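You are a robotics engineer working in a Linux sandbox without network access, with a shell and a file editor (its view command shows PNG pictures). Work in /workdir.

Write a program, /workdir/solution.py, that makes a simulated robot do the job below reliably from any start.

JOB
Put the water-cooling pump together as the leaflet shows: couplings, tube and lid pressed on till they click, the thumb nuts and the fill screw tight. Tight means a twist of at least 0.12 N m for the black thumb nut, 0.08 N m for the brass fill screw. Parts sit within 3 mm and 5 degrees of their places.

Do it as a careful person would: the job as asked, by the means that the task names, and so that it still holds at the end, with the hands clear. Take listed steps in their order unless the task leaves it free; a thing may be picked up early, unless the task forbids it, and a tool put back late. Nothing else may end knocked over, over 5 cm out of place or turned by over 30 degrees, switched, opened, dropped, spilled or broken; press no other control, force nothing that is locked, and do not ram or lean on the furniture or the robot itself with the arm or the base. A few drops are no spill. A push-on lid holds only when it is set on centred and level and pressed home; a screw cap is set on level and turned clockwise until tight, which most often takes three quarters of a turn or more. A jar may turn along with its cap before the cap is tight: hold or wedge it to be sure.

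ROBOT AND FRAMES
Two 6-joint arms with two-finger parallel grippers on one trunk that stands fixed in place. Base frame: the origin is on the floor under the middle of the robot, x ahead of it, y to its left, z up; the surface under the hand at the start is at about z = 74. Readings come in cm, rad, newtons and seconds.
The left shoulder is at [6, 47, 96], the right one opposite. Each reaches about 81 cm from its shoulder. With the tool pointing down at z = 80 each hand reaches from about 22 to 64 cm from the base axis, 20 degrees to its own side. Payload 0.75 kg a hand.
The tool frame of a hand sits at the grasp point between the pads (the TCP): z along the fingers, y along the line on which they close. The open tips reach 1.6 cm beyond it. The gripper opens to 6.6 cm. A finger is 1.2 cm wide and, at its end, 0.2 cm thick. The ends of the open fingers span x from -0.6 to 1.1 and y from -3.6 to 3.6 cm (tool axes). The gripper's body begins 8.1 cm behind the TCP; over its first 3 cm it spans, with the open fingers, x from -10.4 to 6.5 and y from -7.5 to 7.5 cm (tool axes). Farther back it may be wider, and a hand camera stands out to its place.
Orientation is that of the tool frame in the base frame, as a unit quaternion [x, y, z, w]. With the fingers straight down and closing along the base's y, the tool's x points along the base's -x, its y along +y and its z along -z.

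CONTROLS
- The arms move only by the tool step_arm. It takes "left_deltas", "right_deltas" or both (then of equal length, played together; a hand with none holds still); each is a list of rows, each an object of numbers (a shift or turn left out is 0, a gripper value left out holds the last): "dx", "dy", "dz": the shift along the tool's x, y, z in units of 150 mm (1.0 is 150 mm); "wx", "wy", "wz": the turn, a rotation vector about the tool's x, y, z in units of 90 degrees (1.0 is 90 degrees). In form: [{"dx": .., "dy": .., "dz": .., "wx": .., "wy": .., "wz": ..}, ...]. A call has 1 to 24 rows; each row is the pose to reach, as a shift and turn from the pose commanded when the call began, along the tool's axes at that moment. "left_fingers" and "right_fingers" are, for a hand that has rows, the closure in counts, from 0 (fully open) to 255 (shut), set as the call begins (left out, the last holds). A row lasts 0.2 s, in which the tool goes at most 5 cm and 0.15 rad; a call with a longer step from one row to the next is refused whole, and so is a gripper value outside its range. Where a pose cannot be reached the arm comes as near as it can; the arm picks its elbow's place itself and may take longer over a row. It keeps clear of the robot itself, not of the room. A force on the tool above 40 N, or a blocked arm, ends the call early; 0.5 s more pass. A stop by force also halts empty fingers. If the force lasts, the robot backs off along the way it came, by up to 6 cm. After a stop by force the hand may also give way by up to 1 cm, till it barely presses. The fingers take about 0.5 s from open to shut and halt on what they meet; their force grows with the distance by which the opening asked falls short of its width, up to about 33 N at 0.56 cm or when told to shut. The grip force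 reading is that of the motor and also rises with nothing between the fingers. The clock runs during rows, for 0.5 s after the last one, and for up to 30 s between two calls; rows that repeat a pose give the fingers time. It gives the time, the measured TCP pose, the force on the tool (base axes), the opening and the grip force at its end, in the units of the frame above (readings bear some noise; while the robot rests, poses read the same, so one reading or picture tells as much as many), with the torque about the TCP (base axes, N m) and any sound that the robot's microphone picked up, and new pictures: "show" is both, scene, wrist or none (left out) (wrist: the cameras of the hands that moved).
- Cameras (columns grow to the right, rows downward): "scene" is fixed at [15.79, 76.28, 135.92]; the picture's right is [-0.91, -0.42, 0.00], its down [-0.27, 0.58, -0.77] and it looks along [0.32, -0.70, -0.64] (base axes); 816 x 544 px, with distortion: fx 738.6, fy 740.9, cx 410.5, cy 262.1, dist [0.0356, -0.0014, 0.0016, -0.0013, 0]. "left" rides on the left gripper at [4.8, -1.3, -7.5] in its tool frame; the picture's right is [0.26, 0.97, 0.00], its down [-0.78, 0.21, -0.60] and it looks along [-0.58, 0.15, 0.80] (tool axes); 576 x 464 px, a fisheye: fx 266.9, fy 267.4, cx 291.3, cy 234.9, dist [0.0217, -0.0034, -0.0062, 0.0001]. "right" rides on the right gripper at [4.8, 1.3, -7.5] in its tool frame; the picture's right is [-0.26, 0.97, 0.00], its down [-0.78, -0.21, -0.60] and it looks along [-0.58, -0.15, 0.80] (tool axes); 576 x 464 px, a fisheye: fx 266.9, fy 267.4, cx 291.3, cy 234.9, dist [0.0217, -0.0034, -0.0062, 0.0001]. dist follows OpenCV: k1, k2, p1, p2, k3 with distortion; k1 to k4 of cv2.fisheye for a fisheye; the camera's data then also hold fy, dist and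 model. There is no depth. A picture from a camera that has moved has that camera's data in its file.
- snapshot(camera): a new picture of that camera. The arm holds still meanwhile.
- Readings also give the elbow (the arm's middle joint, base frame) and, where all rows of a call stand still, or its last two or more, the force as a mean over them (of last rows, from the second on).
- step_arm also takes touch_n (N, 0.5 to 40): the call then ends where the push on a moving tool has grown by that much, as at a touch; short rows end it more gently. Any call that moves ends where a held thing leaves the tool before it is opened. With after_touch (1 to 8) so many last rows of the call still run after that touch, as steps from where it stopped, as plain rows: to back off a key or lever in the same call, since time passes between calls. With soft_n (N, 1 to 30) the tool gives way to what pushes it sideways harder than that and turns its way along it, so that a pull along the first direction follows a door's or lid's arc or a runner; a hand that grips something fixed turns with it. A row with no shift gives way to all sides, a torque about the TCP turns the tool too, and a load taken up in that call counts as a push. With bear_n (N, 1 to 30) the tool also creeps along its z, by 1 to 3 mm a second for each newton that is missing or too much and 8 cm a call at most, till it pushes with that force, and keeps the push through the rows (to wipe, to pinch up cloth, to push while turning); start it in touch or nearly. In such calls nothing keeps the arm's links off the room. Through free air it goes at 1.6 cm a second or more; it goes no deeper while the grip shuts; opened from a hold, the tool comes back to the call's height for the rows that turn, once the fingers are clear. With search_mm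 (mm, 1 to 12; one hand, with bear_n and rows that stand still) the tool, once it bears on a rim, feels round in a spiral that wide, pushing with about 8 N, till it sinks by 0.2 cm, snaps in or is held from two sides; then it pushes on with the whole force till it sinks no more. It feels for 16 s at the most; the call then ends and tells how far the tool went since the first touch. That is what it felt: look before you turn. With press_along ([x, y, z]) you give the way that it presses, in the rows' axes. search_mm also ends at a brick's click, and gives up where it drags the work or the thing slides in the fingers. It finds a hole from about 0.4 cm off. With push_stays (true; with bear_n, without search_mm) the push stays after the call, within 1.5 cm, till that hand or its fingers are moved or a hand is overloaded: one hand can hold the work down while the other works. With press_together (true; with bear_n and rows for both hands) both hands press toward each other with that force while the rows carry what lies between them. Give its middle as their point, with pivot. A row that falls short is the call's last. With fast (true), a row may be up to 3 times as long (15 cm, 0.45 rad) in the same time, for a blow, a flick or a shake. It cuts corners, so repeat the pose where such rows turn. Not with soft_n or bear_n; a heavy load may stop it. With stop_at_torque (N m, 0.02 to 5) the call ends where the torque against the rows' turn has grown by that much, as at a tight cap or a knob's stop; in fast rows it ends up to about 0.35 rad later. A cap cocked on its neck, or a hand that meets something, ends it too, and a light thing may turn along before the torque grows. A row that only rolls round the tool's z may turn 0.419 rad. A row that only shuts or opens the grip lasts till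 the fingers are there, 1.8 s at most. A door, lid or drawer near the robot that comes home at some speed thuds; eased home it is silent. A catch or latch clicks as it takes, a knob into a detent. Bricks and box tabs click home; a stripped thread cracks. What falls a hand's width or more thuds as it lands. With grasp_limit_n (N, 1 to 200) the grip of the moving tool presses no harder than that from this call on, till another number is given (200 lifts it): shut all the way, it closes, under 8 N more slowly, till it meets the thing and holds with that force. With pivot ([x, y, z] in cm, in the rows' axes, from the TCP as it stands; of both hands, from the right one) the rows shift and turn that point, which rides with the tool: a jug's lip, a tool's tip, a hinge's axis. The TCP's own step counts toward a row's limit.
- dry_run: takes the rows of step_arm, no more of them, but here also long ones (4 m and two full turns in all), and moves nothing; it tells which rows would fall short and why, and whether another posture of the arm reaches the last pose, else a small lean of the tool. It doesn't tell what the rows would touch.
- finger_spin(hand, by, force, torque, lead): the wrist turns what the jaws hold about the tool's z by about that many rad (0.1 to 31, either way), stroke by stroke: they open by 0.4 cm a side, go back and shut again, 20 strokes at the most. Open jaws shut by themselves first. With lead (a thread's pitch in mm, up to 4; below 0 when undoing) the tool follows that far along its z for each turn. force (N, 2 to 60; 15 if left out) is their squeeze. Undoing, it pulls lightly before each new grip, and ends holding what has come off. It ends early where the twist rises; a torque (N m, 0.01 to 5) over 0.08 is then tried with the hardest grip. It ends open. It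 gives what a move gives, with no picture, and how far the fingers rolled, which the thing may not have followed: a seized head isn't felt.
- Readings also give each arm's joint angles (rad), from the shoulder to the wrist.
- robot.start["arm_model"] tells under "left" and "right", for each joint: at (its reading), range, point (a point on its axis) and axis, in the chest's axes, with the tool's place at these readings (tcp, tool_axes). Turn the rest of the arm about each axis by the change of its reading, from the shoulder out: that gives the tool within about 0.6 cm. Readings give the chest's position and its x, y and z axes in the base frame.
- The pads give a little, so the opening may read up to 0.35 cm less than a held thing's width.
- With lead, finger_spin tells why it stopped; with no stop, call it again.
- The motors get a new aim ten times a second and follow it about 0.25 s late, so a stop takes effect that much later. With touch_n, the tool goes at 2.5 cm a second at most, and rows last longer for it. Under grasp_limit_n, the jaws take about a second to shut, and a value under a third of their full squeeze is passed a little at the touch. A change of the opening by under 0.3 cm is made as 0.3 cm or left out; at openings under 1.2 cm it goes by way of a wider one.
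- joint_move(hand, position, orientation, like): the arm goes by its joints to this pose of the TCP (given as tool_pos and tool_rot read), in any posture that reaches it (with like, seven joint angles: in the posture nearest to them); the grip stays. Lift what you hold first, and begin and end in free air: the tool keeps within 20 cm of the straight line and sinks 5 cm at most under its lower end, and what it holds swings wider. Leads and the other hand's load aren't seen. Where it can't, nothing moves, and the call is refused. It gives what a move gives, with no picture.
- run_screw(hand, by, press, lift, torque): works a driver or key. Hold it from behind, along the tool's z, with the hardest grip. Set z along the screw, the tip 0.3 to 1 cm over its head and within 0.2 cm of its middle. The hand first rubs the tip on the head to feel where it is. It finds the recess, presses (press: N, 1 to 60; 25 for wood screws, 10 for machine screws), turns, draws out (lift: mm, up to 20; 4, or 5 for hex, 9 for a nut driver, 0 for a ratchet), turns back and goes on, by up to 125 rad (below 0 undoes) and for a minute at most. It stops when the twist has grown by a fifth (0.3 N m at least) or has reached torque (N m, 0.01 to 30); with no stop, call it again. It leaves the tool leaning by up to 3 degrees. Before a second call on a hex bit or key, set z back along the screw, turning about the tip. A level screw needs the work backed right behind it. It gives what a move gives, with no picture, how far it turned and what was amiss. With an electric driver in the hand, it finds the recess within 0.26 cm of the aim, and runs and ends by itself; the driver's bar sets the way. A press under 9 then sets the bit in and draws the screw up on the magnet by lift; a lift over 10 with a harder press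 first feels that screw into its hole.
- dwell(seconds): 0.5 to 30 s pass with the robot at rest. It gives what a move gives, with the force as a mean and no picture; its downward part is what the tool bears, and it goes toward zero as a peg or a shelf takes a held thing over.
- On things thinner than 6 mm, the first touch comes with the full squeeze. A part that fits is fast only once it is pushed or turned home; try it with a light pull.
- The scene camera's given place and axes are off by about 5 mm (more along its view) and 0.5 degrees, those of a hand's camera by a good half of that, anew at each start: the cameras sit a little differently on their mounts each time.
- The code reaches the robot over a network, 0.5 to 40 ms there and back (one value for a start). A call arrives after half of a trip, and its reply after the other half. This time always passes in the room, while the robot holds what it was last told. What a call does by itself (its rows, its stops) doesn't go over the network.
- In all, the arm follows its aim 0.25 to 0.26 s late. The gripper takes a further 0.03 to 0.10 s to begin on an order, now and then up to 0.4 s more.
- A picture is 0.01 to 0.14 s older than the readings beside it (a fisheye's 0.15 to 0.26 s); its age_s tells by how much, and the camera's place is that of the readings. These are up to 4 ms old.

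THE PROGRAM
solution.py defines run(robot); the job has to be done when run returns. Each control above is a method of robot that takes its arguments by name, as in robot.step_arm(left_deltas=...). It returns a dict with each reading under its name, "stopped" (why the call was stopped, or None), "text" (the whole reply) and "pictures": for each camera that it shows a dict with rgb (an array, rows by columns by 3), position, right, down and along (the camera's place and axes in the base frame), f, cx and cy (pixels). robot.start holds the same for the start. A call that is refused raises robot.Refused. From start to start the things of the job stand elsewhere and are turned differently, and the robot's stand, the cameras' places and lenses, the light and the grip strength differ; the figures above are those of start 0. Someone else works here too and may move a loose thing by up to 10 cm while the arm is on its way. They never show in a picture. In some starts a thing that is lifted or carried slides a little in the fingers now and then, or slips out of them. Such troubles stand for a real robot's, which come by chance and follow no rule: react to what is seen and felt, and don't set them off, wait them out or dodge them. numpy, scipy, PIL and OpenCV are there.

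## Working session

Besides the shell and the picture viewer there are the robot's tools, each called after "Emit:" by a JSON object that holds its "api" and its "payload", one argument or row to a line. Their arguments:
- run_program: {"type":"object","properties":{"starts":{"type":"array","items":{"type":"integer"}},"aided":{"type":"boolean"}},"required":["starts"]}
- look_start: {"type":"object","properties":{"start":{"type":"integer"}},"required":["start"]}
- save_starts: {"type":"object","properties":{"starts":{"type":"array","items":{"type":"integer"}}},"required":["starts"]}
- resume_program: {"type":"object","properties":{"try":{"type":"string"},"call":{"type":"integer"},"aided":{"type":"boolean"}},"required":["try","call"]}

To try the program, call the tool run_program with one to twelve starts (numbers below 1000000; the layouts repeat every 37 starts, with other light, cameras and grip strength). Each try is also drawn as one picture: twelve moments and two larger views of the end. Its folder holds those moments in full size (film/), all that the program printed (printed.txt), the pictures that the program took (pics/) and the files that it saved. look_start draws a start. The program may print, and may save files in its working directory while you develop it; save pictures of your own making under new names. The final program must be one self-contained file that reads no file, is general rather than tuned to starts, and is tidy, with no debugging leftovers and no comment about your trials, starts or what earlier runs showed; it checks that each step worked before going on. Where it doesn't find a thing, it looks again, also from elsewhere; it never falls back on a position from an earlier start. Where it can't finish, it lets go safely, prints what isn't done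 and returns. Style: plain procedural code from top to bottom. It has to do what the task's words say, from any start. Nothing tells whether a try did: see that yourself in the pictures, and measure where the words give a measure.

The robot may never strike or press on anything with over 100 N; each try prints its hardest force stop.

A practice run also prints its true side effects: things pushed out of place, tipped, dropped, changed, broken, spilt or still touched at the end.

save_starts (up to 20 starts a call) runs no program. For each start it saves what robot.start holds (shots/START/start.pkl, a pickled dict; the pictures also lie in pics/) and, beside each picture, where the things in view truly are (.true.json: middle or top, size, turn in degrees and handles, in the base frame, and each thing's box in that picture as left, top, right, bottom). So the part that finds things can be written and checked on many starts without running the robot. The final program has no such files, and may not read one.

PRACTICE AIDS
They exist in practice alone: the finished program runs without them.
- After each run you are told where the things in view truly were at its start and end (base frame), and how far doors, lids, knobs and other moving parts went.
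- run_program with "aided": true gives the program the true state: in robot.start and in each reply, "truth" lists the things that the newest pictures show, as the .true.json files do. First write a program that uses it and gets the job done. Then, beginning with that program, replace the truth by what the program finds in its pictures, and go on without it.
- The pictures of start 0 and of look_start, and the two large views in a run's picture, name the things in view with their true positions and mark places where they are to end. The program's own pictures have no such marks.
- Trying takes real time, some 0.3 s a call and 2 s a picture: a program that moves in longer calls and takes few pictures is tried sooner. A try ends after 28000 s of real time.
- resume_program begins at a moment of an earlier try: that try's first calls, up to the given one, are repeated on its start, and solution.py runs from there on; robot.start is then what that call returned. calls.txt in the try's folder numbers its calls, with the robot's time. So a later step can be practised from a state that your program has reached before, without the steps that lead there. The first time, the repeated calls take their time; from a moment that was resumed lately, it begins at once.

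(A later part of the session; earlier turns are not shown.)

```bash
cd /workdir && cat src/g_plan.py
```

```text
# ---------------------------------------------------------------- room for the hands

OBSTACLES = {}
# The trunk's front and top (x, z), and the balls on the hand (centre, radius) that the robot keeps off it.
TRUNK = np.array([16.7, 83.7])
TIP_CORNERS = [(-0.13, 0, 1.6), (0.835, 0, 1.6)]
HAND_BALLS = np.array([(x, side * y, z, r) for side in (1, -1) for x, y, z, r in (
    (0, 3.3, -1.6, 2.8), (0, 3.4, -5, 4), (0, 3.6, -9, 4.8), (-2, 1.1, -14, 6.3), (0, 0, -20, 6))])


def distance(shape, p):
    """Distance of points (in the shape's axes) from a shape; below zero inside it."""
    best = np.full(len(p), np.inf)
    for s in shape:
        if "low" in s:
            d = np.maximum(s["low"] - p, p - s["high"])
        else:
            r = np.linalg.norm(p[:, :2] - s["xy"], axis=1)
            d = np.c_[np.maximum(r - s["r"], s["bore"] - r if s["bore"] else -9),
                      np.maximum(s["z"][0] - p[:, 2], p[:, 2] - s["z"][1])]
        best = np.minimum(best, np.linalg.norm(np.maximum(d, 0), axis=1) + np.minimum(d.max(1), 0))
    return best


@functools.lru_cache(None)
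def hand_points(width):
    """Points on the gripper in the tool frame; the fourth column is the room that each needs."""
    points = []
    for back in (0, 0.7, 1.5, 2.5, 3.6, 5, 6.5, 8):
        for x in np.linspace(-0.13 - min(0.354 * back, 2.3), 0.835 + min(0.3 * back, 2), 3):
            for y in (max(0, min(0.15 * back - 0.3, 0.6)), min(0.23 + 0.41 * back, 3)):
                points += [(x, side * (width / 2 + y), 1.6 - back, 0.15 + 0.05 * back) for side in (1, -1)]
    for z in (-8.1, -11.1, -15):
        points += [(x, y, z, 1.0) for x in (-3.4, -1, 1, 3.4) for y in np.linspace(-7.5, 7.5, 8)]
        points += [(x, y, z, 1.0) for x in (-10.4, -8, -5.7, 5, 6.5) for y in (-3, 0, 3)]
    points += [(x, y, -6.8, 0.8) for x in (3.5, 6) for y in (-2, 0, 2)]
    points += [(0, 0, z, 6.0) for z in (-18, -22, -26)]
    return np.array(points)


@functools.lru_cache(None)
def thing_points(name):
    points = outline(SHAPES[kind(name)], 50 * X, 0.4 if kind(name) not in OBLONG else 1.0)[0]
    return np.c_[points, np.full(len(points), 0.2)]


def scenery(*without):
    """Everything that stands in the way, as shape, inverse pose, middle and radius."""
    items = [(shape_of(name), T) for name, T in THINGS.items() if name not in without] + list(OBSTACLES.values())
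    return [(shape, inv(T), at(T, centre), radius) for shape, T in items for centre, radius in [bounds(shape)]]


def room(world, T, points, limit=2.0):
    """The least gap, up to a limit, between the scenery and points that ride on pose T."""
    p, need = at(T, points[:, :3]), points[:, 3]
    for shape, back, centre, radius in world:
        near = np.linalg.norm(p - centre, axis=1) < radius + need + limit
        if near.any():
            limit = min(limit, (distance(shape, at(back, p[near])) - need[near]).min())
    return limit


def above_table(T, points):
    return (at(T, points[:, :3])[:, 2] - np.maximum(points[:, 3] - 0.2, 0)).min() - TABLE


def from_trunk(T):
    beyond = np.maximum(at(T, HAND_BALLS[:, :3])[:, ::2] - TRUNK, 0)
    return (np.hypot(*beyond.T) - HAND_BALLS[:, 3]).min()


def strain(hand, T, width, world, lift=2.5):
    """How awkward a pose of the hand is; infinite where it can't go there and lift off again."""
    q, points = joints_for(hand, T), hand_points(width)
    if q is None or joints_for(hand, shifted(T, lift * Z)) is None:
        return np.inf
    trunk = from_trunk(forward(hand, q)) if T[0, 3] < 40 else 9
    if above_table(T, points) < 0.03 or trunk < 0.1:
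        return np.inf
    free = room(world, T, points)
    if free < 0:
        return np.inf
    return (1 / (free + 0.25) + 4 * max(0, 0.65 - q[2]) + 0.1 * abs(q[5]) + 0.3 * abs(q[3])
            + 3 * max(0, q[4] - 1.9) + 2 * max(0, 0.4 - q[4]) + 1.5 * max(0, 1.8 - trunk))


def arm_gets_there(hand, T):
    """Asks the robot whether it would meet its own body at this pose."""
    arm = ARM[hand]
    over, goal = (backward(hand, shifted(T, d)) - arm["zero"] for d in (8 * Z, -0.2 * X - 0.2 * Z))
    base, path = forward(hand, arm["aim"]), list(np.linspace(arm["aim"], over, 21)[1:]) + [goal]
    text = call("dry_run", **{hand + "_deltas": [row(base, forward(hand, q)) for q in path]})["text"]
    return not re.search(r"\b%d\b.*\(row.*robot's body" % len(path), text)


# ---------------------------------------------------------------- planning

def hold(point, pad, opening, squeeze, across=None, along=Z, side=0.0, floor=0.08):
    """A way to hold a part: the grip point, its place on the pads (tool x, z), the opening before and the force.

    The pads close across a flat part, or on any side of a round one whose axis runs along. They do so to one side
    of the point where that is given, and their tips stay above a floor.
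    """
    return {"point": point, "pad": pad, "opening": opening, "squeeze": squeeze, "across": across, "along": along,
            "side": side, "floor": floor}


MOUNTING = {
    "impeller": hold((0, 0, 2.05), (0.35, 1.3), 5.2, 12),
    "ring": hold((0, 0, 0.2), (0.3, 1.48), 1.3, 8, side=2.25),
    "top": hold((-0.2, 0, 1.1), (0.25, 1.0), OPEN, 200, Y),
    "nut": hold((0, 0, 0.95), (0.2, 1.05), 3.0, 200),
    "coupling": hold((0, 0, 2.95), (0.35, 1.05), 3.0, 200),
    "strainer": hold((0, 0, 4.4), (0.35, 1.05), 3.2, 8),
    "tube": hold((0, 0, 3.0), (0.35, 0.5), 6.2, 200),
    "lid": hold((0, 0, 1.55), (0.35, 1.05), 6.4, 200),
    "screw": hold((0, 0, 1.65), (0.2, 1.1), 3.6, 200),
}
MOVING = {
    **MOUNTING, "body": hold((0, 0, 3.0), (0.35, 0.5), OPEN, 200, Y),
    "impeller": hold((0, 0, 1.7), (0.35, 1.0), 5.2, 15), "nut": hold((0, 0, 0.9), (0.35, 1.15), 3.0, 25),
    "coupling": hold((0, 0, 1.55), (0.35, 1.15), 3.0, 25), "tube": hold((0, 0, 5.8), (0.35, 0.4), 6.2, 25),
}
SPARE = {
    "body": [hold((x, 0, 3.0), (0.35, 0.5), OPEN, 200, Y) for x in (-5, -3, 3, 5)],
    "top": [hold((x, 0, 1.1), (0.25, 1.0), OPEN, 200, Y) for x in (-2.5, 2.5)]
    + [hold((*WELL, 2.75), (0.35, 1.3), 5.2, 200, floor=2.37)],
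    "ring": [hold(2.27 * way(yaw) + 0.19 * Z, (0.35, 1.3), 1.2, 8, along=way(yaw + 90 * DEG)) for yaw in YAWS[::2]],
    "coupling": [hold((0, 0, 1.75), (0.35, 1.1), 5.2, 20, Z)],
    "tube": [hold((0, 0, z), (0.35, 0.4), 6.2, 200) for z in (2.5, 7.5)],
}
SEATS = {"impeller": (*WELL, 2.78), "ring": (*WELL, 4.05), "top": (0, 0, 4.05),
         **{"nut %d" % (i + 1): (*xy, 6.24) for i, xy in enumerate(STUDS)},
         **{"coupling %d" % (i + 1): (*xy, 5.42) for i, xy in enumerate(PORTS)},
         "strainer": (*WELL, 6.2), "tube": (*WELL, 6.23), "lid": (*WELL, 14.4), "screw": (*WELL, 15.76)}
# How far over its seat a part must hover to be clear of the pump.
HOVER = {"impeller": 2.2, "ring": 1.3, "top": 3.3, "nut": 1.1, "coupling": 1.3, "strainer": 1.6, "tube": 6.2,
         "lid": 1.4, "screw": 1.3}
OBLONG = ("body", "top")
THREADED = ("nut", "screw")
PRESSED = ("coupling", "tube", "lid")
SLANTS = [(skew, 0) for skew in (30, -30, 42, -42)] + list(itertools.product((0, 15, -15), (0, 12, -12, 21, -21, 30, -30)))
FAILED = []


def stance(T):
    """1 for upright, 0 for lying, -1 for upside down."""
    return int(T[2, 2] > 0.7) - int(T[2, 2] < -0.7)


def pump():
    """Where the pump is, or where it is about to be moved."""
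    return STATE.get("pump goal", {**LAST_SEEN, **THINGS}["body"])


def by_cost(options):
    return sorted(options, key=lambda option: option["cost"])


def closing_headings(P, grip):
    """The level directions along which the pads can close on a thing at P; None if any will do."""
    axis = P[:3, :3] @ grip["along"]
    if grip["across"] is None and abs(axis[2]) > 0.99:
        return None
    line = np.cross(Z, axis) if grip["across"] is None else P[:3, :3] @ grip["across"]
    return [heading(line), heading(-line)] if abs(line[2]) < 0.4 else []


def upward(T):
    """The steepest direction along the pads of a tool at T, scaled to a rise of one."""
    up = Z - T[2, 1] * T[:3, 1]
    return up / up[2]


def grasps(name, P, holds, pitches, world, hands=HANDS, slants=((0, 0),)):
    """The ways to take a thing that rests at P, the best first. A slant is a skew and a sideways lean in degrees."""
    found = []
    for grip in holds:
        (x, z), lines = grip["pad"], closing_headings(P, grip)
        rolls = not stance(P) and grip["across"] is None
        yaws = [(yaw, 0, 0) for yaw in YAWS] if lines is None else [
            (line + (90 + skew) * DEG, skew, lean) for line in lines for skew, lean in slants if rolls or not lean]
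        for hand, pitch, (yaw, skew, lean), y in itertools.product(hands, pitches, yaws, {grip["side"], -grip["side"]}):
            R = rot(lean * DEG * way(yaw)) @ pointing(yaw, pitch * DEG)
            opening = min(OPEN, grip["opening"] + abs(skew) / 30)
            point, pad = at(P, grip["point"]), [0.35 + 0.35 * np.sign(pitch * grip["side"]) if pitch else x, y, z]
            T = frame(point - R @ pad, R)
            tips = at(T, TIP_CORNERS)[:, 2].min() - abs(R[2, 1]) * (opening / 2 + 0.23)
            T = shifted(T, max(0, TABLE + grip["floor"] - tips) * upward(T))
            if lean and at(inv(T), point)[2] > 1.35:
                continue
            cost = strain(hand, T, opening, world) + abs(pitch) / 30 + abs(skew) / 15 + abs(lean) / 20
            if cost < np.inf:
                cost += 0.4 * (grip is not holds[0])
                cost += 2 * sum(h == hand and norm(gap(U, T) * [1, 1, 1, 3, 3, 3]) < 1.5 for h, U in FAILED)
                found.append({"cost": cost, "hand": hand, "tool": T, "pitch": pitch, "skew": skew, "hold": grip,
                              "opening": opening, "grip": squared(inv(T) @ P, grip), "place": None})
    return by_cost(found)


def squared(pose, grip):
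    """The pose in the tool frame that a thing takes when the pads close on it."""
    point = at(pose, grip["point"])
    if grip["side"]:
        return shifted(pose, (np.sign(point[1]) * (grip["side"] - 0.02) - point[1]) * Y)
    axis = pose[:3, :3] @ (grip["along"] if grip["across"] is None else grip["across"])
    turn = align(axis, unit(axis * ([1, 0, 1] if grip["across"] is None else Y)))
    return twisted(pose, np.r_[-point[1] * Y, rotvec(turn)], point)


def girth(name, plan):
    """The opening at which the pads meet a thing that is grasped as planned."""
    widths = np.arange(plan["opening"], 0, -0.05)
    pads = np.stack(np.meshgrid((0, 0.2, 0.35, 0.5, 0.7), widths / 2, (0.6, 1.0, 1.3, 1.55)), -1).reshape(-1, 3)
    touch = distance(SHAPES[kind(name)], at(inv(plan["grip"]), pads)).reshape(len(widths), -1).min(1) < 0
    return widths[touch.argmax()] if touch.any() else 0.4


def seat_hands(name, B, far=59.0):
    """The hands that can hold a part upright over its seat."""
    seat, grip, arm = at(B, SEATS[name]), MOUNTING[kind(name)], ARM["left"]
    wrist = seat[2] + grip["point"][2] + grip["pad"][1] + HOVER[kind(name)] + 1.5 + arm["links"][2] - arm["shoulder"][2]
    return [hand for hand in HANDS if 24 < stretch(hand, seat) < np.sqrt(far ** 2 - wrist ** 2) and seat[0] > 25]


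def seat_poses(name, hand, grip, world):
    """The poses of a part on its seat in which this hand can hold it, the best first."""
    B, part, found = pump(), kind(name), []
    seat, opening = at(B, SEATS[name]), MOUNTING[part]["opening"]
    for turn in (0,) if part == "top" else YAWS:
        P = frame(seat, B[:3, :3] @ spin(turn))
        T = shifted(P @ inv(grip), (1.3 if part == "ring" else 0.2) * Z)
        if part in THREADED and (room(world, T, hand_points(opening)) < 0 or from_trunk(T) < 0):
            return []
        cost = strain(hand, T, opening, world, HOVER[part] + 1.3)
        if cost < np.inf:
            wrist = joints_for(hand, T)[5]  # the arm is softest sideways, so that is where the pads should brace a part
            cost += 0.6 * wrist * (part in THREADED) + 2.5 * np.sin(wrist) ** 2 * (part in PRESSED)
            found.append({"cost": cost + 0.5 * unit(B[:2, 3] - seat[:2]) @ T[:2, 0], "pose": P})
    return by_cost(found)


def mounting_plans(name, P, world, seated):
    """The grasps that take an upright part straight to its seat. The dict seated remembers the seat's costs."""
    plans = []
    pitches, hands = ((0, 20, 35), HANDS) if name == "top" else ((0,), seat_hands(name, pump()))
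    for grasp in grasps(name, P, [MOUNTING[kind(name)]], pitches, world, hands) if P[2, 2] > 0.99 else ():
        grip = grasp["grip"]
        key = (grasp["hand"], round(grip[1, 3]), grasp["pitch"], name == "top" and grip[0, 0] > 0)
        if key not in seated:
            seated[key] = seat_poses(name, grasp["hand"], grip, scenery(name))
        if seated[key]:
            plans.append({**grasp, "cost": grasp["cost"] + seated[key][0]["cost"]})
    return by_cost(plans)


def resting(name, R, spot, level=TABLE):
    """The pose of a thing that rests on a level surface with its middle over a spot."""
    P = frame((0, 0, 0), R)
    low = min(0, at(P, thing_points(name)[:, :3])[:, 2].min())
    return frame(np.r_[(spot - middle(name, P))[:2], level - low], R)


def spots():
    grid = np.array([(x, y, TABLE) for x in range(25, 60, 2) for y in range(-44, 46, 2)], float)
    return grid[on_mat(grid) > 4]


def tipping_grasps(name, P, world):
    """The grasps after which a quarter turn of the wrist brings the part nearer to upright."""
    found = grasps(name, P, [MOVING[kind(name)]], (48, 52, 56, -34, -38, -42), world)
    return [g for g in found if stance(P) or g["tool"][:2, 2] @ P[:2, 2] < 0]


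def progress(name, P, world, seated):
    """3: ready to be mounted, 2: upright, 1: can be stood up, 0: none of these."""
    if stance(P) == 1:
        return 3 if mounting_plans(name, P, world, seated) else 2
    return int(stance(P) == 0 and bool(tipping_grasps(name, P, world)))


def placing(name, grasp, turn, spot, wanted, world, seated):
    """The grasp with a pose on this spot that gets the part as far as wanted, or None."""
    hand, pitch, grip, points, tried = grasp["hand"], grasp["pitch"], grasp["grip"], thing_points(name), 0
    best = radial(hand, spot)
    if name == "top" and not turn:
        best = heading(pump()[:3, 0]) - heading(pointing(0, pitch * DEG) @ grip[:3, 0])
    for yaw in best + np.array([0, 30, -30, 60, -60, 90, -90, 120, -120, 150, -150, 180]) * DEG:
        R = pointing(yaw, (pitch - turn * np.sign(pitch)) * DEG)
        if joints_for(hand, frame(spot + 2 * Z, R)) is None:
            continue
        R = R @ grip[:3, :3]
        axis = np.sign(R[2, 2]) * Z if stance(R) else unit(R[:, 2] * [1, 1, 0])
        if name == "ring":  # it falls flat by itself
            axis = Z if wanted else R[:, 2]
        P = resting(name, align(R[:, 2], axis) @ R, spot)
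        T, opening = P @ inv(grip), grasp["hold"]["opening"]
        if not wanted:  # what was taken from a perch may have to drop a little
            T = shifted(T, np.clip(0.05 - above_table(T, hand_points(opening)), 0, 0.9) * Z)
        if (strain(hand, T, opening, world) < 3.5 and room(world, T, hand_points(opening)) > 0.7
                and room(world, P, points) > 1.2 and on_mat(at(P, points[:, :3])).min() > 1):
            if progress(name, P, world, seated) >= wanted:
                return {**grasp, "place": P}
            tried += 1
            if stance(P) == 1 and name != "top" or tried > 5:
                return None


def placings(name, options, turn, wanted, keep_off=()):
    """The best few ways to put a part down after one of these grasps and a turn of the wrist."""
    picks = list({(g["hand"], g["pitch"], id(g["hold"])): g for g in options[::-1]}.values())
    places, world, seated = spots(), scenery(name) + list(keep_off), {}
    free = np.min([distance(shape, at(back, places + z * Z)) for shape, back, _, _ in world for z in (0.3, 2)], 0)
    free = np.minimum(free - 0.5 * bounds(SHAPES[kind(name)])[1], 8)
    away = np.linalg.norm(places - middle(name), axis=1)
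    takers = (seat_hands(name, pump()) if wanted > 1 else ()) or HANDS
    awkward = np.array([min(abs(stretch(hand, s) - 44) for hand in takers) for s in places])
    cost = 6 / np.maximum(free, 0.1) + 0.06 * awkward + 0.02 * away
    usable = (free > 1.5) & (awkward < (13.5 if wanted == 3 else 30)) & (away > (0 if turn else 6))
    tries = by_cost({"cost": cost[i] + g["cost"], "spot": places[i], "grasp": g} for i in np.flatnonzero(usable) for g in picks
                    if stretch(g["hand"], places[i]) < 60 + 0.3 * max(0, g["pitch"] - turn * np.sign(g["pitch"])))
    plans = (placing(name, t["grasp"], turn, t["spot"], wanted, world, seated) for t in tries[:500])
    return itertools.islice(filter(None, plans), 3)


def moving_grasps(name, world):
    """The plain ways to take a part only to move it, or else the awkward ones."""
    P, plain = THINGS[name], [MOVING[kind(name)]]
    return grasps(name, P, plain, (0, 20, 35, 48, 56, -20), world) or grasps(
        name, P, plain + SPARE.get(kind(name), []), (0, 20, 35, 48, 53, 58, 64, -20, -35), world, HANDS, SLANTS)


def relay_plans(name, keep_off=()):
    """Ways to put a part down elsewhere, nearer to being mounted where that can be."""
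    P, world = THINGS[name], scenery()
    level = moving_grasps(name, world)
    tipping = [] if stance(P) == 1 else tipping_grasps(name, P, world)
    stages = {1: [(level, 0, 3), (level, 0, 2)], 0: [(tipping, 90, 3), (tipping, 90, 2), (level, 0, 1)],
              -1: [(tipping, 90, 1)]}[stance(P)]
    for stage in stages + [(level, 0, 0)]:
        yield from placings(name, *stage, keep_off)


def in_the_way(name):
    """The fewest loose things without which this part could be grasped, and the room that the hand would need."""
    loose = [thing for thing in (*SEATS, "body") if thing in THINGS and thing not in (name, "ring")]
    near = sorted(loose, key=lambda t: norm(middle(t) - middle(name)) - bounds(shape_of(t))[1])[:5]
    groups = [group for count in (1, 2) for group in itertools.combinations(near, count)] + [near]
    for group in sorted(groups, key=lambda g: len(g) + 2 * ("body" in g)):
        for grasp in moving_grasps(name, scenery(*group)):
            if room(scenery(), grasp["tool"], hand_points(grasp["opening"])) < 0:
                T = grasp["tool"] @ frame(-6 * Z)
                return group, ([box(22, 19, -12, 12, "clear")], inv(T), T[:3, 3], 19.0)
    return (), None


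def needs_relay(name, B):
    P = THINGS[name]
    return stance(P) != 1 or all(stretch(hand, P[:3, 3]) > 58.5 for hand in seat_hands(name, B))


def pump_cost(B):
    """About how much work the rest of the job takes with the pump at B."""
    cost = 0.0
    for name in SEATS:
        if name not in MOUNTED or name in TURNED:
            hands = seat_hands(name, B, 57.8)
            if not hands:
                return np.inf
            cost += 0.015 * max(0, min(stretch(hand, at(B, SEATS[name])) for hand in hands) - 48)
            if name in THINGS:
                cost += needs_relay(name, B) * {"ring": 3, "top": 2}.get(name, 0.5)
    return cost


def slide_path(B, P):
    twist = gap(B, P)
    count = int(norm(twist[:3]) / 1.5 + abs(twist[5]) / 0.2) + 2
    return [twisted(B, share * twist, B[:3, 3]) for share in np.linspace(0, 1, count)]


def riders():
    """The loose parts that lie or hang on the pump, with their poses on it."""
    body = scenery(*(name for name in THINGS if name != "body"))[:1]
    return {name: inv(THINGS["body"]) @ T for name, T in THINGS.items() if name in SEATS
            and room(body, T, thing_points(name)) < 0.2 < above_table(T, thing_points(name))}


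def pump_plans(must):
    """Ways to slide the pump to where the job is easier, each with the parts that have to make room."""
    B, aboard, plans = THINGS["body"], ["body", *riders()], []
    marks = {name: at(T, thing_points(name)[::2, :3]) for name, T in THINGS.items() if name not in aboard}
    for name, (shape, T) in OBSTACLES.items():
        points = at(T, outline(shape, 50 * X, 1.0)[0])
        marks[name] = points[points[:, 2] < TABLE + 8]
    names, first = list(marks), np.cumsum([0] + [len(m) for m in marks.values()])[:-1]
    marks, plate = np.vstack(list(marks.values())), SHAPES["body"][0]["high"]
    fixed = np.array([name not in SEATS or name == "ring" for name in names])
    wanted = np.array([3.0 if name in OBSTACLES or name == "ring" else 1.5 for name in names])

    def gaps(T):
        beyond = np.maximum(np.abs(at(inv(T), marks)[:, :2]) - plate[:2], 0)
        return np.minimum.reduceat(np.hypot(*beyond.T), first)

    places, now = [], gaps(B)
    for spot, turn in itertools.product(spots(), np.arange(-90, 91, 22.5) * DEG):
        P = frame(np.r_[spot[:2], B[2, 3]], spin(turn) @ B[:3, :3])
        if min(stretch(hand, spot) for hand in HANDS) < 57 and 4 * must < norm(spot - B[:3, 3]) < 30:
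            if (gaps(P) > wanted)[fixed].all() and on_mat(at(P, thing_points("body")[:, :3])).min() > 1.5:
                places.append({"cost": pump_cost(P) + 0.05 * norm(spot - B[:3, 3]) + 0.4 * abs(turn), "place": P})
    picks = grasps("body", B, [MOVING["body"]] + SPARE["body"], (0, 15, 30, 40, 50), scenery())
    limit = 99 if must else pump_cost(B) - 1.5
    walls = scenery("body", *SEATS)
    for option in by_cost(places):
        if option["cost"] > limit:
            break
        P, path = option["place"], slide_path(B, option["place"])
        along = np.array([gaps(T) for T in path])
        hit = (along.min(0) < np.minimum(1.0, now - 0.1)) | (along[-1] < wanted)
        blockers = [name for name, h in zip(names, hit) if h]
        cost = option["cost"] + 0.15 * np.maximum(0, 4 - along[-1])[~hit].sum()
        if hit[fixed].any() or cost > limit:
            continue
        cost += sum(0.3 if needs_relay(name, P) else 0.8 for name in blockers) + ("top" in blockers)
        for grasp in picks if cost < limit else ():
            effort = max(strain(grasp["hand"], T @ inv(B) @ grasp["tool"], OPEN, walls) for T in path[::-2])
            if effort < np.inf:
                plans.append({**grasp, "cost": cost + 0.2 * (effort + grasp["cost"]), "place": P, "blockers": blockers})
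                limit = min(limit, plans[-1]["cost"])
    return by_cost(plans)
```

```bash
cd /workdir && cat src/h_handle.py
```

```text
# ---------------------------------------------------------------- getting about

def open_to(hand, width):
    play(hand, [ARM[hand]["aim"]] * 2, **{hand + "_fingers": int(np.clip(38.2 * (OPEN - width), 0, 255))})


def shut(hand, force):
    play(hand, [ARM[hand]["aim"]] * 3, **{hand + "_fingers": 255}, grasp_limit_n=force)


def settle(hand, T, tolerance=0.1, tries=3):
    """Moves to T until the readings show the tool within the tolerance. Returns what is left."""
    for _ in range(tries):
        move(hand, T, 1.2)
        miss = norm(gap(T, tool(hand))[:3] * [1, 1, 0.7])
        if miss < tolerance:
            break
    return miss


def rise(hand, height, pace=1.5):
    """Lifts the tool straight up, as far as the arm reaches."""
    for up in np.arange(height, 0.3, -1.0):
        if joints_for(hand, shifted(tool(hand), up * Z), 0.01) is not None:
            move(hand, shifted(tool(hand), up * Z), pace)
            return


def open_wide(hand):
    """Opens the empty hand fully, after rising to where there is room for that."""
    widths = np.arange(OPEN, ARM[hand]["width"] + 0.2, -1.0)
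    if len(widths):
        points, world = np.vstack([hand_points(round(width, 1)) for width in widths]), scenery()
        rise(hand, next((up for up in range(12) if room(world, shifted(tool(hand), up * Z), points) > 0.4), 12))
        open_to(hand, OPEN)


def loaded_points(hand):
    """The points of the gripper and of what it holds, in the tool frame."""
    arm = ARM[hand]
    points = hand_points(round(arm["width"], 1))
    if not arm["held"]:
        return points
    load = thing_points(arm["held"])
    return np.vstack([points, np.c_[at(arm["grip"], load[:, :3]), load[:, 3]]])


def leg_room(hand, A, B, arc, world, points):
    """The least gap around the hand on its way from A to B."""
    count = int(max(norm(gap(A, B)[:3]) / 1.5, np.abs(backward(hand, A) - backward(hand, B)).max() / 0.12)) + 2
    least = 2.0
    for share in np.linspace(0, 1, count):
        T = between(hand, A, B, share, arc)
        if from_trunk(T) < -0.6:
            return -1.0
        least = min(least, room(world, T, points), above_table(T, points))
    return least


def lifted(hand, T, z):
    """The reachable pose at height z that is nearest to being straight over T."""
    for back in (0, 2, 4, 7, 10, 14):
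        U = shifted(T, max(0, z - T[2, 3]) * Z - back * way(radial(hand, T[:3, 3])))
        if joints_for(hand, U, 0.0) is not None:
            return U


def route(hand, start, goal, world, points):
    """The lowest clear way between two poses: its least gap, and its legs as (pose, arc)."""
    first, last = (max(0, 1.3 - min(room(world, T, points), above_table(T, points))) for T in (start, goal))
    best = (-9.0, [(goal, True)])
    for z in max(start[2, 3], goal[2, 3]) + np.array([0, 2, 4, 7, 10, 14, 18, 23]):
        A, B = lifted(hand, start, z), lifted(hand, goal, z)
        if A is None or B is None:
            continue
        far = norm(gap(A, B)[:2]) > 1.5 or norm(gap(A, B)[3:]) > 0.15
        least = min(leg_room(hand, A, B, True, world, points) + (0 if far else max(first, last)),
                    leg_room(hand, start, A, False, world, points) + first,
                    leg_room(hand, B, goal, False, world, points) + last)
        best = max(best, (least, [(A, False), (B, True), (goal, False)]), key=lambda b: b[0])
        if least >= 1.2:
            break
    return best


def home(hand):
    return frame((27, 43 if hand == "left" else -43, 103), pointing(0))


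def travel(hand, goal, pace=3.5):
    """Takes the hand to a pose by a clear way, with the other hand out of it."""
    if STATE["busy"] != hand:
        travel(other(hand), home(other(hand)))
    STATE["busy"] = hand
    world, points = scenery(ARM[hand]["held"]), loaded_points(hand)
    least, legs = route(hand, tool(hand), goal, world, points)
    if least < 1.2:
        via = frame(ARM[hand]["shoulder"] + 40 * way(0.6 * radial(hand, goal[:3, 3])) + 4 * Z, pointing(0))
        first, second = route(hand, tool(hand), via, world, points), route(hand, via, goal, world, points)
        if min(first[0], second[0]) > least + 0.2:
            least, legs = min(first[0], second[0]), first[1] + second[1]
    if least < 0:
        raise Mishap("there is no clear way")
    for T, arc in legs:
        if norm(gap(tool(hand), T) * [1, 1, 1, 10, 10, 10]) > 0.5:
            move(hand, T, pace if arc else 0.7 * pace, arc=arc)


def below_top(name, T):
    """How far the fingertips of a tool at T are below the top of a thing."""
    points = outline(shape_of(name), 50 * X, 1.0)[0]
    return at(THINGS[name], points)[:, 2].max() - at(T, [0.35, 0, 1.6])[2]


def view_over(hand, name, T):
    """A pose near grasp T from which the camera sees the thing well."""
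    points, world = at(THINGS[name], thing_points(name)[:, :3]), scenery()
    clear, ahead = below_top(name, T), np.cross(T[:3, 1], Z)
    best = (-9, shifted(T, 2.5 * upward(T)))
    for up, back in itertools.product((2.5, 4.5, 1.2, 0.6), (0, 2, 4, 6, 9, -2, -4)):
        U = shifted(T, (clear + up) * upward(T) - back * ahead)
        worth = in_view(hand, U, points).mean() - 0.015 * abs(back) - 0.02 * abs(up - 2.5)
        if worth > best[0] and strain(hand, U, OPEN, world, 0) < np.inf:
            best = (worth, U)
    return best[1]


# ---------------------------------------------------------------- taking and putting down

COLLAR = 2.1
SWINGS = (0.25, -0.25, 0.55, -0.55, 0.9, -0.9)


def flipped(name, T):
    """A round thing's pose after it is turned end over end."""
    return twisted(T, np.r_[0, 0, 0, np.pi * unit(np.cross(T[:3, 2], Z + 0.1 * X))], middle(name, T))


def shows_underside(pic, name):
    """Whether the upper face of a standing nut or screw has the dark bore, or the shank, of its underside."""
    head = SHAPES[kind(name)][-1]
    face = max(at(THINGS[name], np.outer(head["z"], Z)), key=lambda p: p[2])
    lines = np.array([np.outer(np.linspace(-0.8, 0.8, 17), head["r"] * way(yaw)) for yaw in YAWS[:12]])
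    light = np.log(sample(pic["rgb"], project(pic, face + lines)).mean(2) + 8)
    dips = np.minimum(light[:, :-6], light[:, 6:]) - light[:, 3:-3]
    return dips.max(1).mean() > (0.32 if kind(name) == "nut" else 0.1)


def turned_over(pic, name):
    """The other way up for a standing nut or screw, with its head where the picture shows it."""
    head = at(THINGS[name], np.mean(SHAPES[kind(name)][-1]["z"]) * Z)
    T = twisted(THINGS[name], np.r_[0, 0, 0, np.pi * THINGS[name][:3, 0]], head)
    drop = above_table(T, thing_points(name))
    return shifted(T, on_level(pic, project(pic, head), head[2] - drop) - head) if drop < 1.2 else T


def check_place(pic, name, reach):
    """Updates the pose of a resting thing from a close picture."""
    P, part = THINGS[name], kind(name)
    spread = (0.6, 0.06, 0.006 if stance(P) else 0.03, 0.12)
    found = relocate(pic, name, P, spread, reach)
    if part == "coupling" or name in LAST_SEEN and part in ("impeller", "strainer", "tube", "lid"):
        rival = refit(pic, name, flipped(name, P), spread, reach)
        note("flipped", rival[1])
        found = rival if rival[1] > found[1] + (0.1 if part == "coupling" else 0.04) else found
    if found[1] < CONVINCING[part]:
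        rival = relocate(pic, name, P, (0.6, 0.3, 0.03, 0.12), reach)
        found = rival if rival[1] > found[1] + 0.1 else found
    T, score, count, _ = found
    note("check", name, score, count, gap(P, T))
    THINGS[name] = T
    show(pic, name)
    if score < CONVINCING[part] - 0.13 or count < 15:
        THINGS[name] = P
        forget(name)
        raise Mishap("the %s is not where it was" % name)
    if part in THREADED and stance(T) and shows_underside(pic, name) == (stance(T) == 1):
        THINGS[name] = turned_over(pic, name)


def check_width(hand):
    arm = ARM[hand]
    name = arm["held"]
    if not max(0.15, arm["girth"] - 0.6) < arm["width"] < arm["girth"] + 0.45:
        if arm["width"] < 0.15:
            forget(name)
        raise Mishap("the %s is not in the fingers as it should be" % name)


def check_grip(hand, pic):
    """Updates the pose of the held thing, as it was taken or as it has slid since. False if it isn't made out."""
    check_width(hand)
    arm, T = ARM[hand], tool(hand)
    name, taken = arm["held"], T @ arm["taken"]
    turn, pad = np.kron(np.eye(2), T[:3, :3]), at(T, [0.35, 0, 1.1])
    shape, near, enough = shape_of(name), neighbours(pic, name, taken), CONVINCING[kind(name)]
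    firm = (0.15, 0.04, 0.1, 0.04, 0.04, 0.08) if name == "ring" else (0.15, 0.04, 0.06, 0.008, 0.015, 0.02)
    expected = max(10, 0.6 * len(edges(pic, shape, taken, near)["local"]))

    def fitted(start, anchor, spread):
        U, worth, count, _ = fit(pic, shape, start, (anchor, pad, turn @ np.diag(spread) ** 2 @ turn.T), near, (8, 4, 2))
        return U, worth * min(1.0, np.sqrt(count / expected))

    def sought(starts, swing):
        spread = (0.6, 0.04, 0.6, firm[3], swing, firm[5])
        return max((fitted(slide(pic, shape, S, 24, near)[1], S, spread) for S in starts), key=lambda f: f[1])

    P, score = fitted(THINGS[name], taken, firm)
    if score < enough + 0.1:
        slid, rival = sought([shifted(taken, -drop * Z) for drop in np.arange(0, bounds(shape)[1], 0.6)], firm[4])
        swung = sought([twisted(taken, np.r_[0, 0, 0, angle * T[:3, 1]], pad) for angle in SWINGS], 0.3)
        if swung[1] > rival + 0.1 and norm(gap(taken, swung[0])[3:]) > 0.15:
            slid, rival = swung
        note("rival", score, rival, gap(arm["taken"], inv(T) @ slid))
        if rival > max(score + 0.15, enough - 0.08):
            P, score, arm["taken"] = slid, rival, inv(T) @ slid
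    note("grip", name, score, gap(arm["plan"]["grip"], inv(T) @ P), arm["width"])
    if score > enough - 0.2:
        arm["grip"], THINGS[name] = inv(T) @ P, P
    show(pic, name)
    return score > enough - 0.2


def close_on(name, plan):
    hand, hold = plan["hand"], plan["hold"]
    grip = squared(inv(tool(hand)) @ THINGS[name], hold)
    if hold is MOUNTING["coupling"]:  # with the fingertips down on its collar it can't tip when it is pressed in
        shut(hand, 3)
        play(hand, [pressing(hand, shifted(tool(hand), -0.3 * Z), force) for force in (2, 5, 8, 9, 9, 9)])
        note("collar", at(tool(hand), [0.35, 0, 1.6])[2] - TABLE, ARM[hand]["force"], ARM[hand]["width"])
        grip = frame(np.r_[grip[:2, 3], 1.6 + COLLAR], align(grip[:3, 2], -Z) @ grip[:3, :3])
    shut(hand, hold["squeeze"])
    ARM[hand].update(held=name, plan=plan, grip=grip, taken=grip, girth=girth(name, plan))
    note("took", name, ARM[hand]["width"], ARM[hand]["girth"])


def grasp_at(name, plan):
    """Looks at a thing from close by and closes the fingers on it as planned."""
    hand, before = plan["hand"], THINGS[name]
    FAILED.append((hand, plan["tool"]))
    open_wide(hand)
    travel(hand, view_over(hand, name, plan["tool"]))
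    check_place(look(hand), name, 25)
    point, moved = at(before, plan["hold"]["point"]), gap(before, THINGS[name])
    turn = moved[5] if kind(name) in OBLONG or not stance(before) else 0
    T = twisted(plan["tool"], np.r_[at(THINGS[name], plan["hold"]["point"]) - point, 0, 0, turn], point)
    if (norm(moved * [1, 1, 1, 4, 4, 4]) > 2 or joints_for(hand, T, 0.0) is None
            or room(scenery(), T, hand_points(plan["opening"])) < -0.2):
        raise Mishap("the %s lies a little elsewhere" % name)
    if plan["opening"] < OPEN - 0.2:
        open_to(hand, plan["opening"])
    over = shifted(T, min(below_top(name, T) + 0.8, tool(hand)[2, 3] - T[2, 3]) * upward(T))
    if norm(gap(tool(hand), over)[:2]) > 3:
        travel(hand, over)
    settle(hand, over, 0.2, 2)
    if settle(hand, T, 0.12) > 0.45:
        raise Mishap("the fingers do not get down to the %s" % name)
    close_on(name, plan)
    try:
        check_width(hand)
    except Mishap:
        ARM[hand]["held"] = None
        open_to(hand, plan["opening"])
        raise
    FAILED.pop()


def take(name, plan):
    grasp_at(name, plan)
    rise(plan["hand"], 3.0)
    check_grip(plan["hand"], look(plan["hand"]))


def holding(hand, P):
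    """The tool pose that holds the held thing at P."""
    return P @ inv(ARM[hand]["grip"])


def release(hand, width):
    arm = ARM[hand]
    play(hand, [arm["q"] - SAG])
    arm["held"] = None
    open_to(hand, width)


def step_back(hand, name):
    """Takes the open hand off a thing and a picture of it."""
    T = tool(hand)
    rise(hand, 1.5, 0.7)
    rise(hand, below_top(name, tool(hand)) + 1.0)
    open_wide(hand)
    travel(hand, view_over(hand, name, T))
    return look(hand)


def landing(plan):
    """The tool pose that rests the held thing on its place, as level as the hand can hold it there."""
    hand, P = plan["hand"], plan["place"]
    name, grip = ARM[hand]["held"], ARM[hand]["grip"][:3, :3]
    slid = rotvec(plan["grip"][:3, :3].T @ grip)
    for share in np.linspace(0, 1, 6):
        T = holding(hand, resting(name, P[:3, :3] @ rot(share * slid), middle(name, P)))
        free = above_table(T, hand_points(plan["opening"]))
        if joints_for(hand, T, 0.0) is not None and free > -0.2:
            break
    return shifted(T, max(0, -0.2 - free) * Z)


def set_down(plan):
    """Puts the held thing on the table as planned and sees how it has come to rest."""
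    hand = plan["hand"]
    name = ARM[hand]["held"]
    travel(hand, shifted(landing(plan), 2.0 * Z))
    margin = -0.1 if check_grip(hand, look(hand)) else 0.5
    T = landing(plan)
    settle(hand, shifted(T, (0.6 + margin) * Z), 0.3, 2)
    move(hand, shifted(tool(hand), (T[2, 3] + margin - tool(hand)[2, 3]) * Z), 0.5)
    note("down", name, gap(plan["place"], THINGS[name]))
    check_width(hand)
    release(hand, plan["hold"]["opening"])
    THINGS[name] = resting(name, plan["place"][:3, :3], middle(name))
    check_place(step_back(hand, name), name, 12)


def put_away(hand):
    """Puts down what the hand holds, wherever there is room."""
    arm = ARM[hand]
    name, plan = arm["held"], arm["plan"]
    options = [{**plan, "grip": arm["grip"], "pitch": pitch} for pitch in {plan["pitch"], 0, 52, -34}]
    stages = [(options, 0, wanted) for wanted in (3, 2, 1, 0)] + [([plan], 0, 0)]
    found = next(itertools.chain.from_iterable(placings(name, *stage) for stage in stages), None)
    if found is None:
        raise Mishap("there is no room to put the %s down" % name)
    set_down(found)


def first_possible(plans):
    return next((plan for plan in itertools.islice(plans, 30) if arm_gets_there(plan["hand"], plan["tool"])), None)


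def relay(name, keep_off=()):
    """Puts a part, or else what keeps the hand from it, on a better spot."""
    plan = first_possible(relay_plans(name, keep_off))
    blockers, needed = ((), None) if plan else in_the_way(name)
    for blocker in blockers:
        if blocker == "body" and "pump goal" not in STATE:
            return place_pump(True)
        plan = blocker != "body" and first_possible(relay_plans(blocker, [*keep_off, needed]))
        if plan:
            name = blocker
            break
    if not plan:
        forget(name)
        raise Mishap("the %s can't be grasped" % name)
    note("relay", name, plan["hand"], plan["tool"][:3, 3], plan["pitch"], plan["skew"], plan["place"][:3, 3])
    take(name, plan)
    set_down(plan)


def bring(name):
    """Gets a part upright into a hand that can mount it, by way of the table where needed. Returns that hand."""
    for relays in range(7):
        if relays == 4 and stance(THINGS[name]) == 1 and not mounting_plans(name, THINGS[name], scenery(), {}):
            place_pump(True)
        plan = first_possible(mounting_plans(name, THINGS[name], scenery(), {}))
        if plan:
            note("bring", name, plan["hand"], plan["tool"][:3, 3])
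            take(name, plan)
            return plan["hand"]
        relay(name)
    raise Mishap("the %s does not get to the pump" % name)


def level(B):
    return frame(np.r_[B[:2, 3], TABLE], spin(heading(B[:3, 0])))


def slide_pump(plan):
    """Draws the pump, which is too heavy to carry, over the mat."""
    hand, aboard = plan["hand"], riders()
    grasp_at("body", plan)
    start, goal = tool(hand), holding(hand, plan["place"])
    goal[2, 3] = start[2, 3] + 0.5
    try:
        move(hand, shifted(start, 0.5 * Z), 0.5)
        move(hand, goal, 1.0)
        note("slid", gap(goal, tool(hand)), ARM[hand]["force"])
    except Mishap:
        forget("body")
        raise
    finally:
        release(hand, OPEN)
    THINGS["body"] = level(THINGS["body"])
    check_place(step_back(hand, "body"), "body", 25)
    THINGS.update({name: THINGS["body"] @ local for name, local in aboard.items()})


def place_pump(must):
    """Moves the pump to where the hands can work on it from above, if that is needed or pays."""
    for _ in range(12):
        plan = first_possible(pump_plans(must or pump_cost(THINGS["body"]) == np.inf))
        if plan is None:
            return
        note("pump", plan["hand"], plan["pitch"], plan["place"][:3, 3], plan["blockers"], plan["cost"])
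        if not plan["blockers"]:
            return slide_pump(plan)
        shape = SHAPES["body"]
        swept = [(shape, inv(T), T[:3, 3], 11.0) for T in slide_path(THINGS["body"], plan["place"])[::-2]]
        STATE["pump goal"] = plan["place"]
        try:
            relay(plan["blockers"][0], swept)
        finally:
            del STATE["pump goal"]
```

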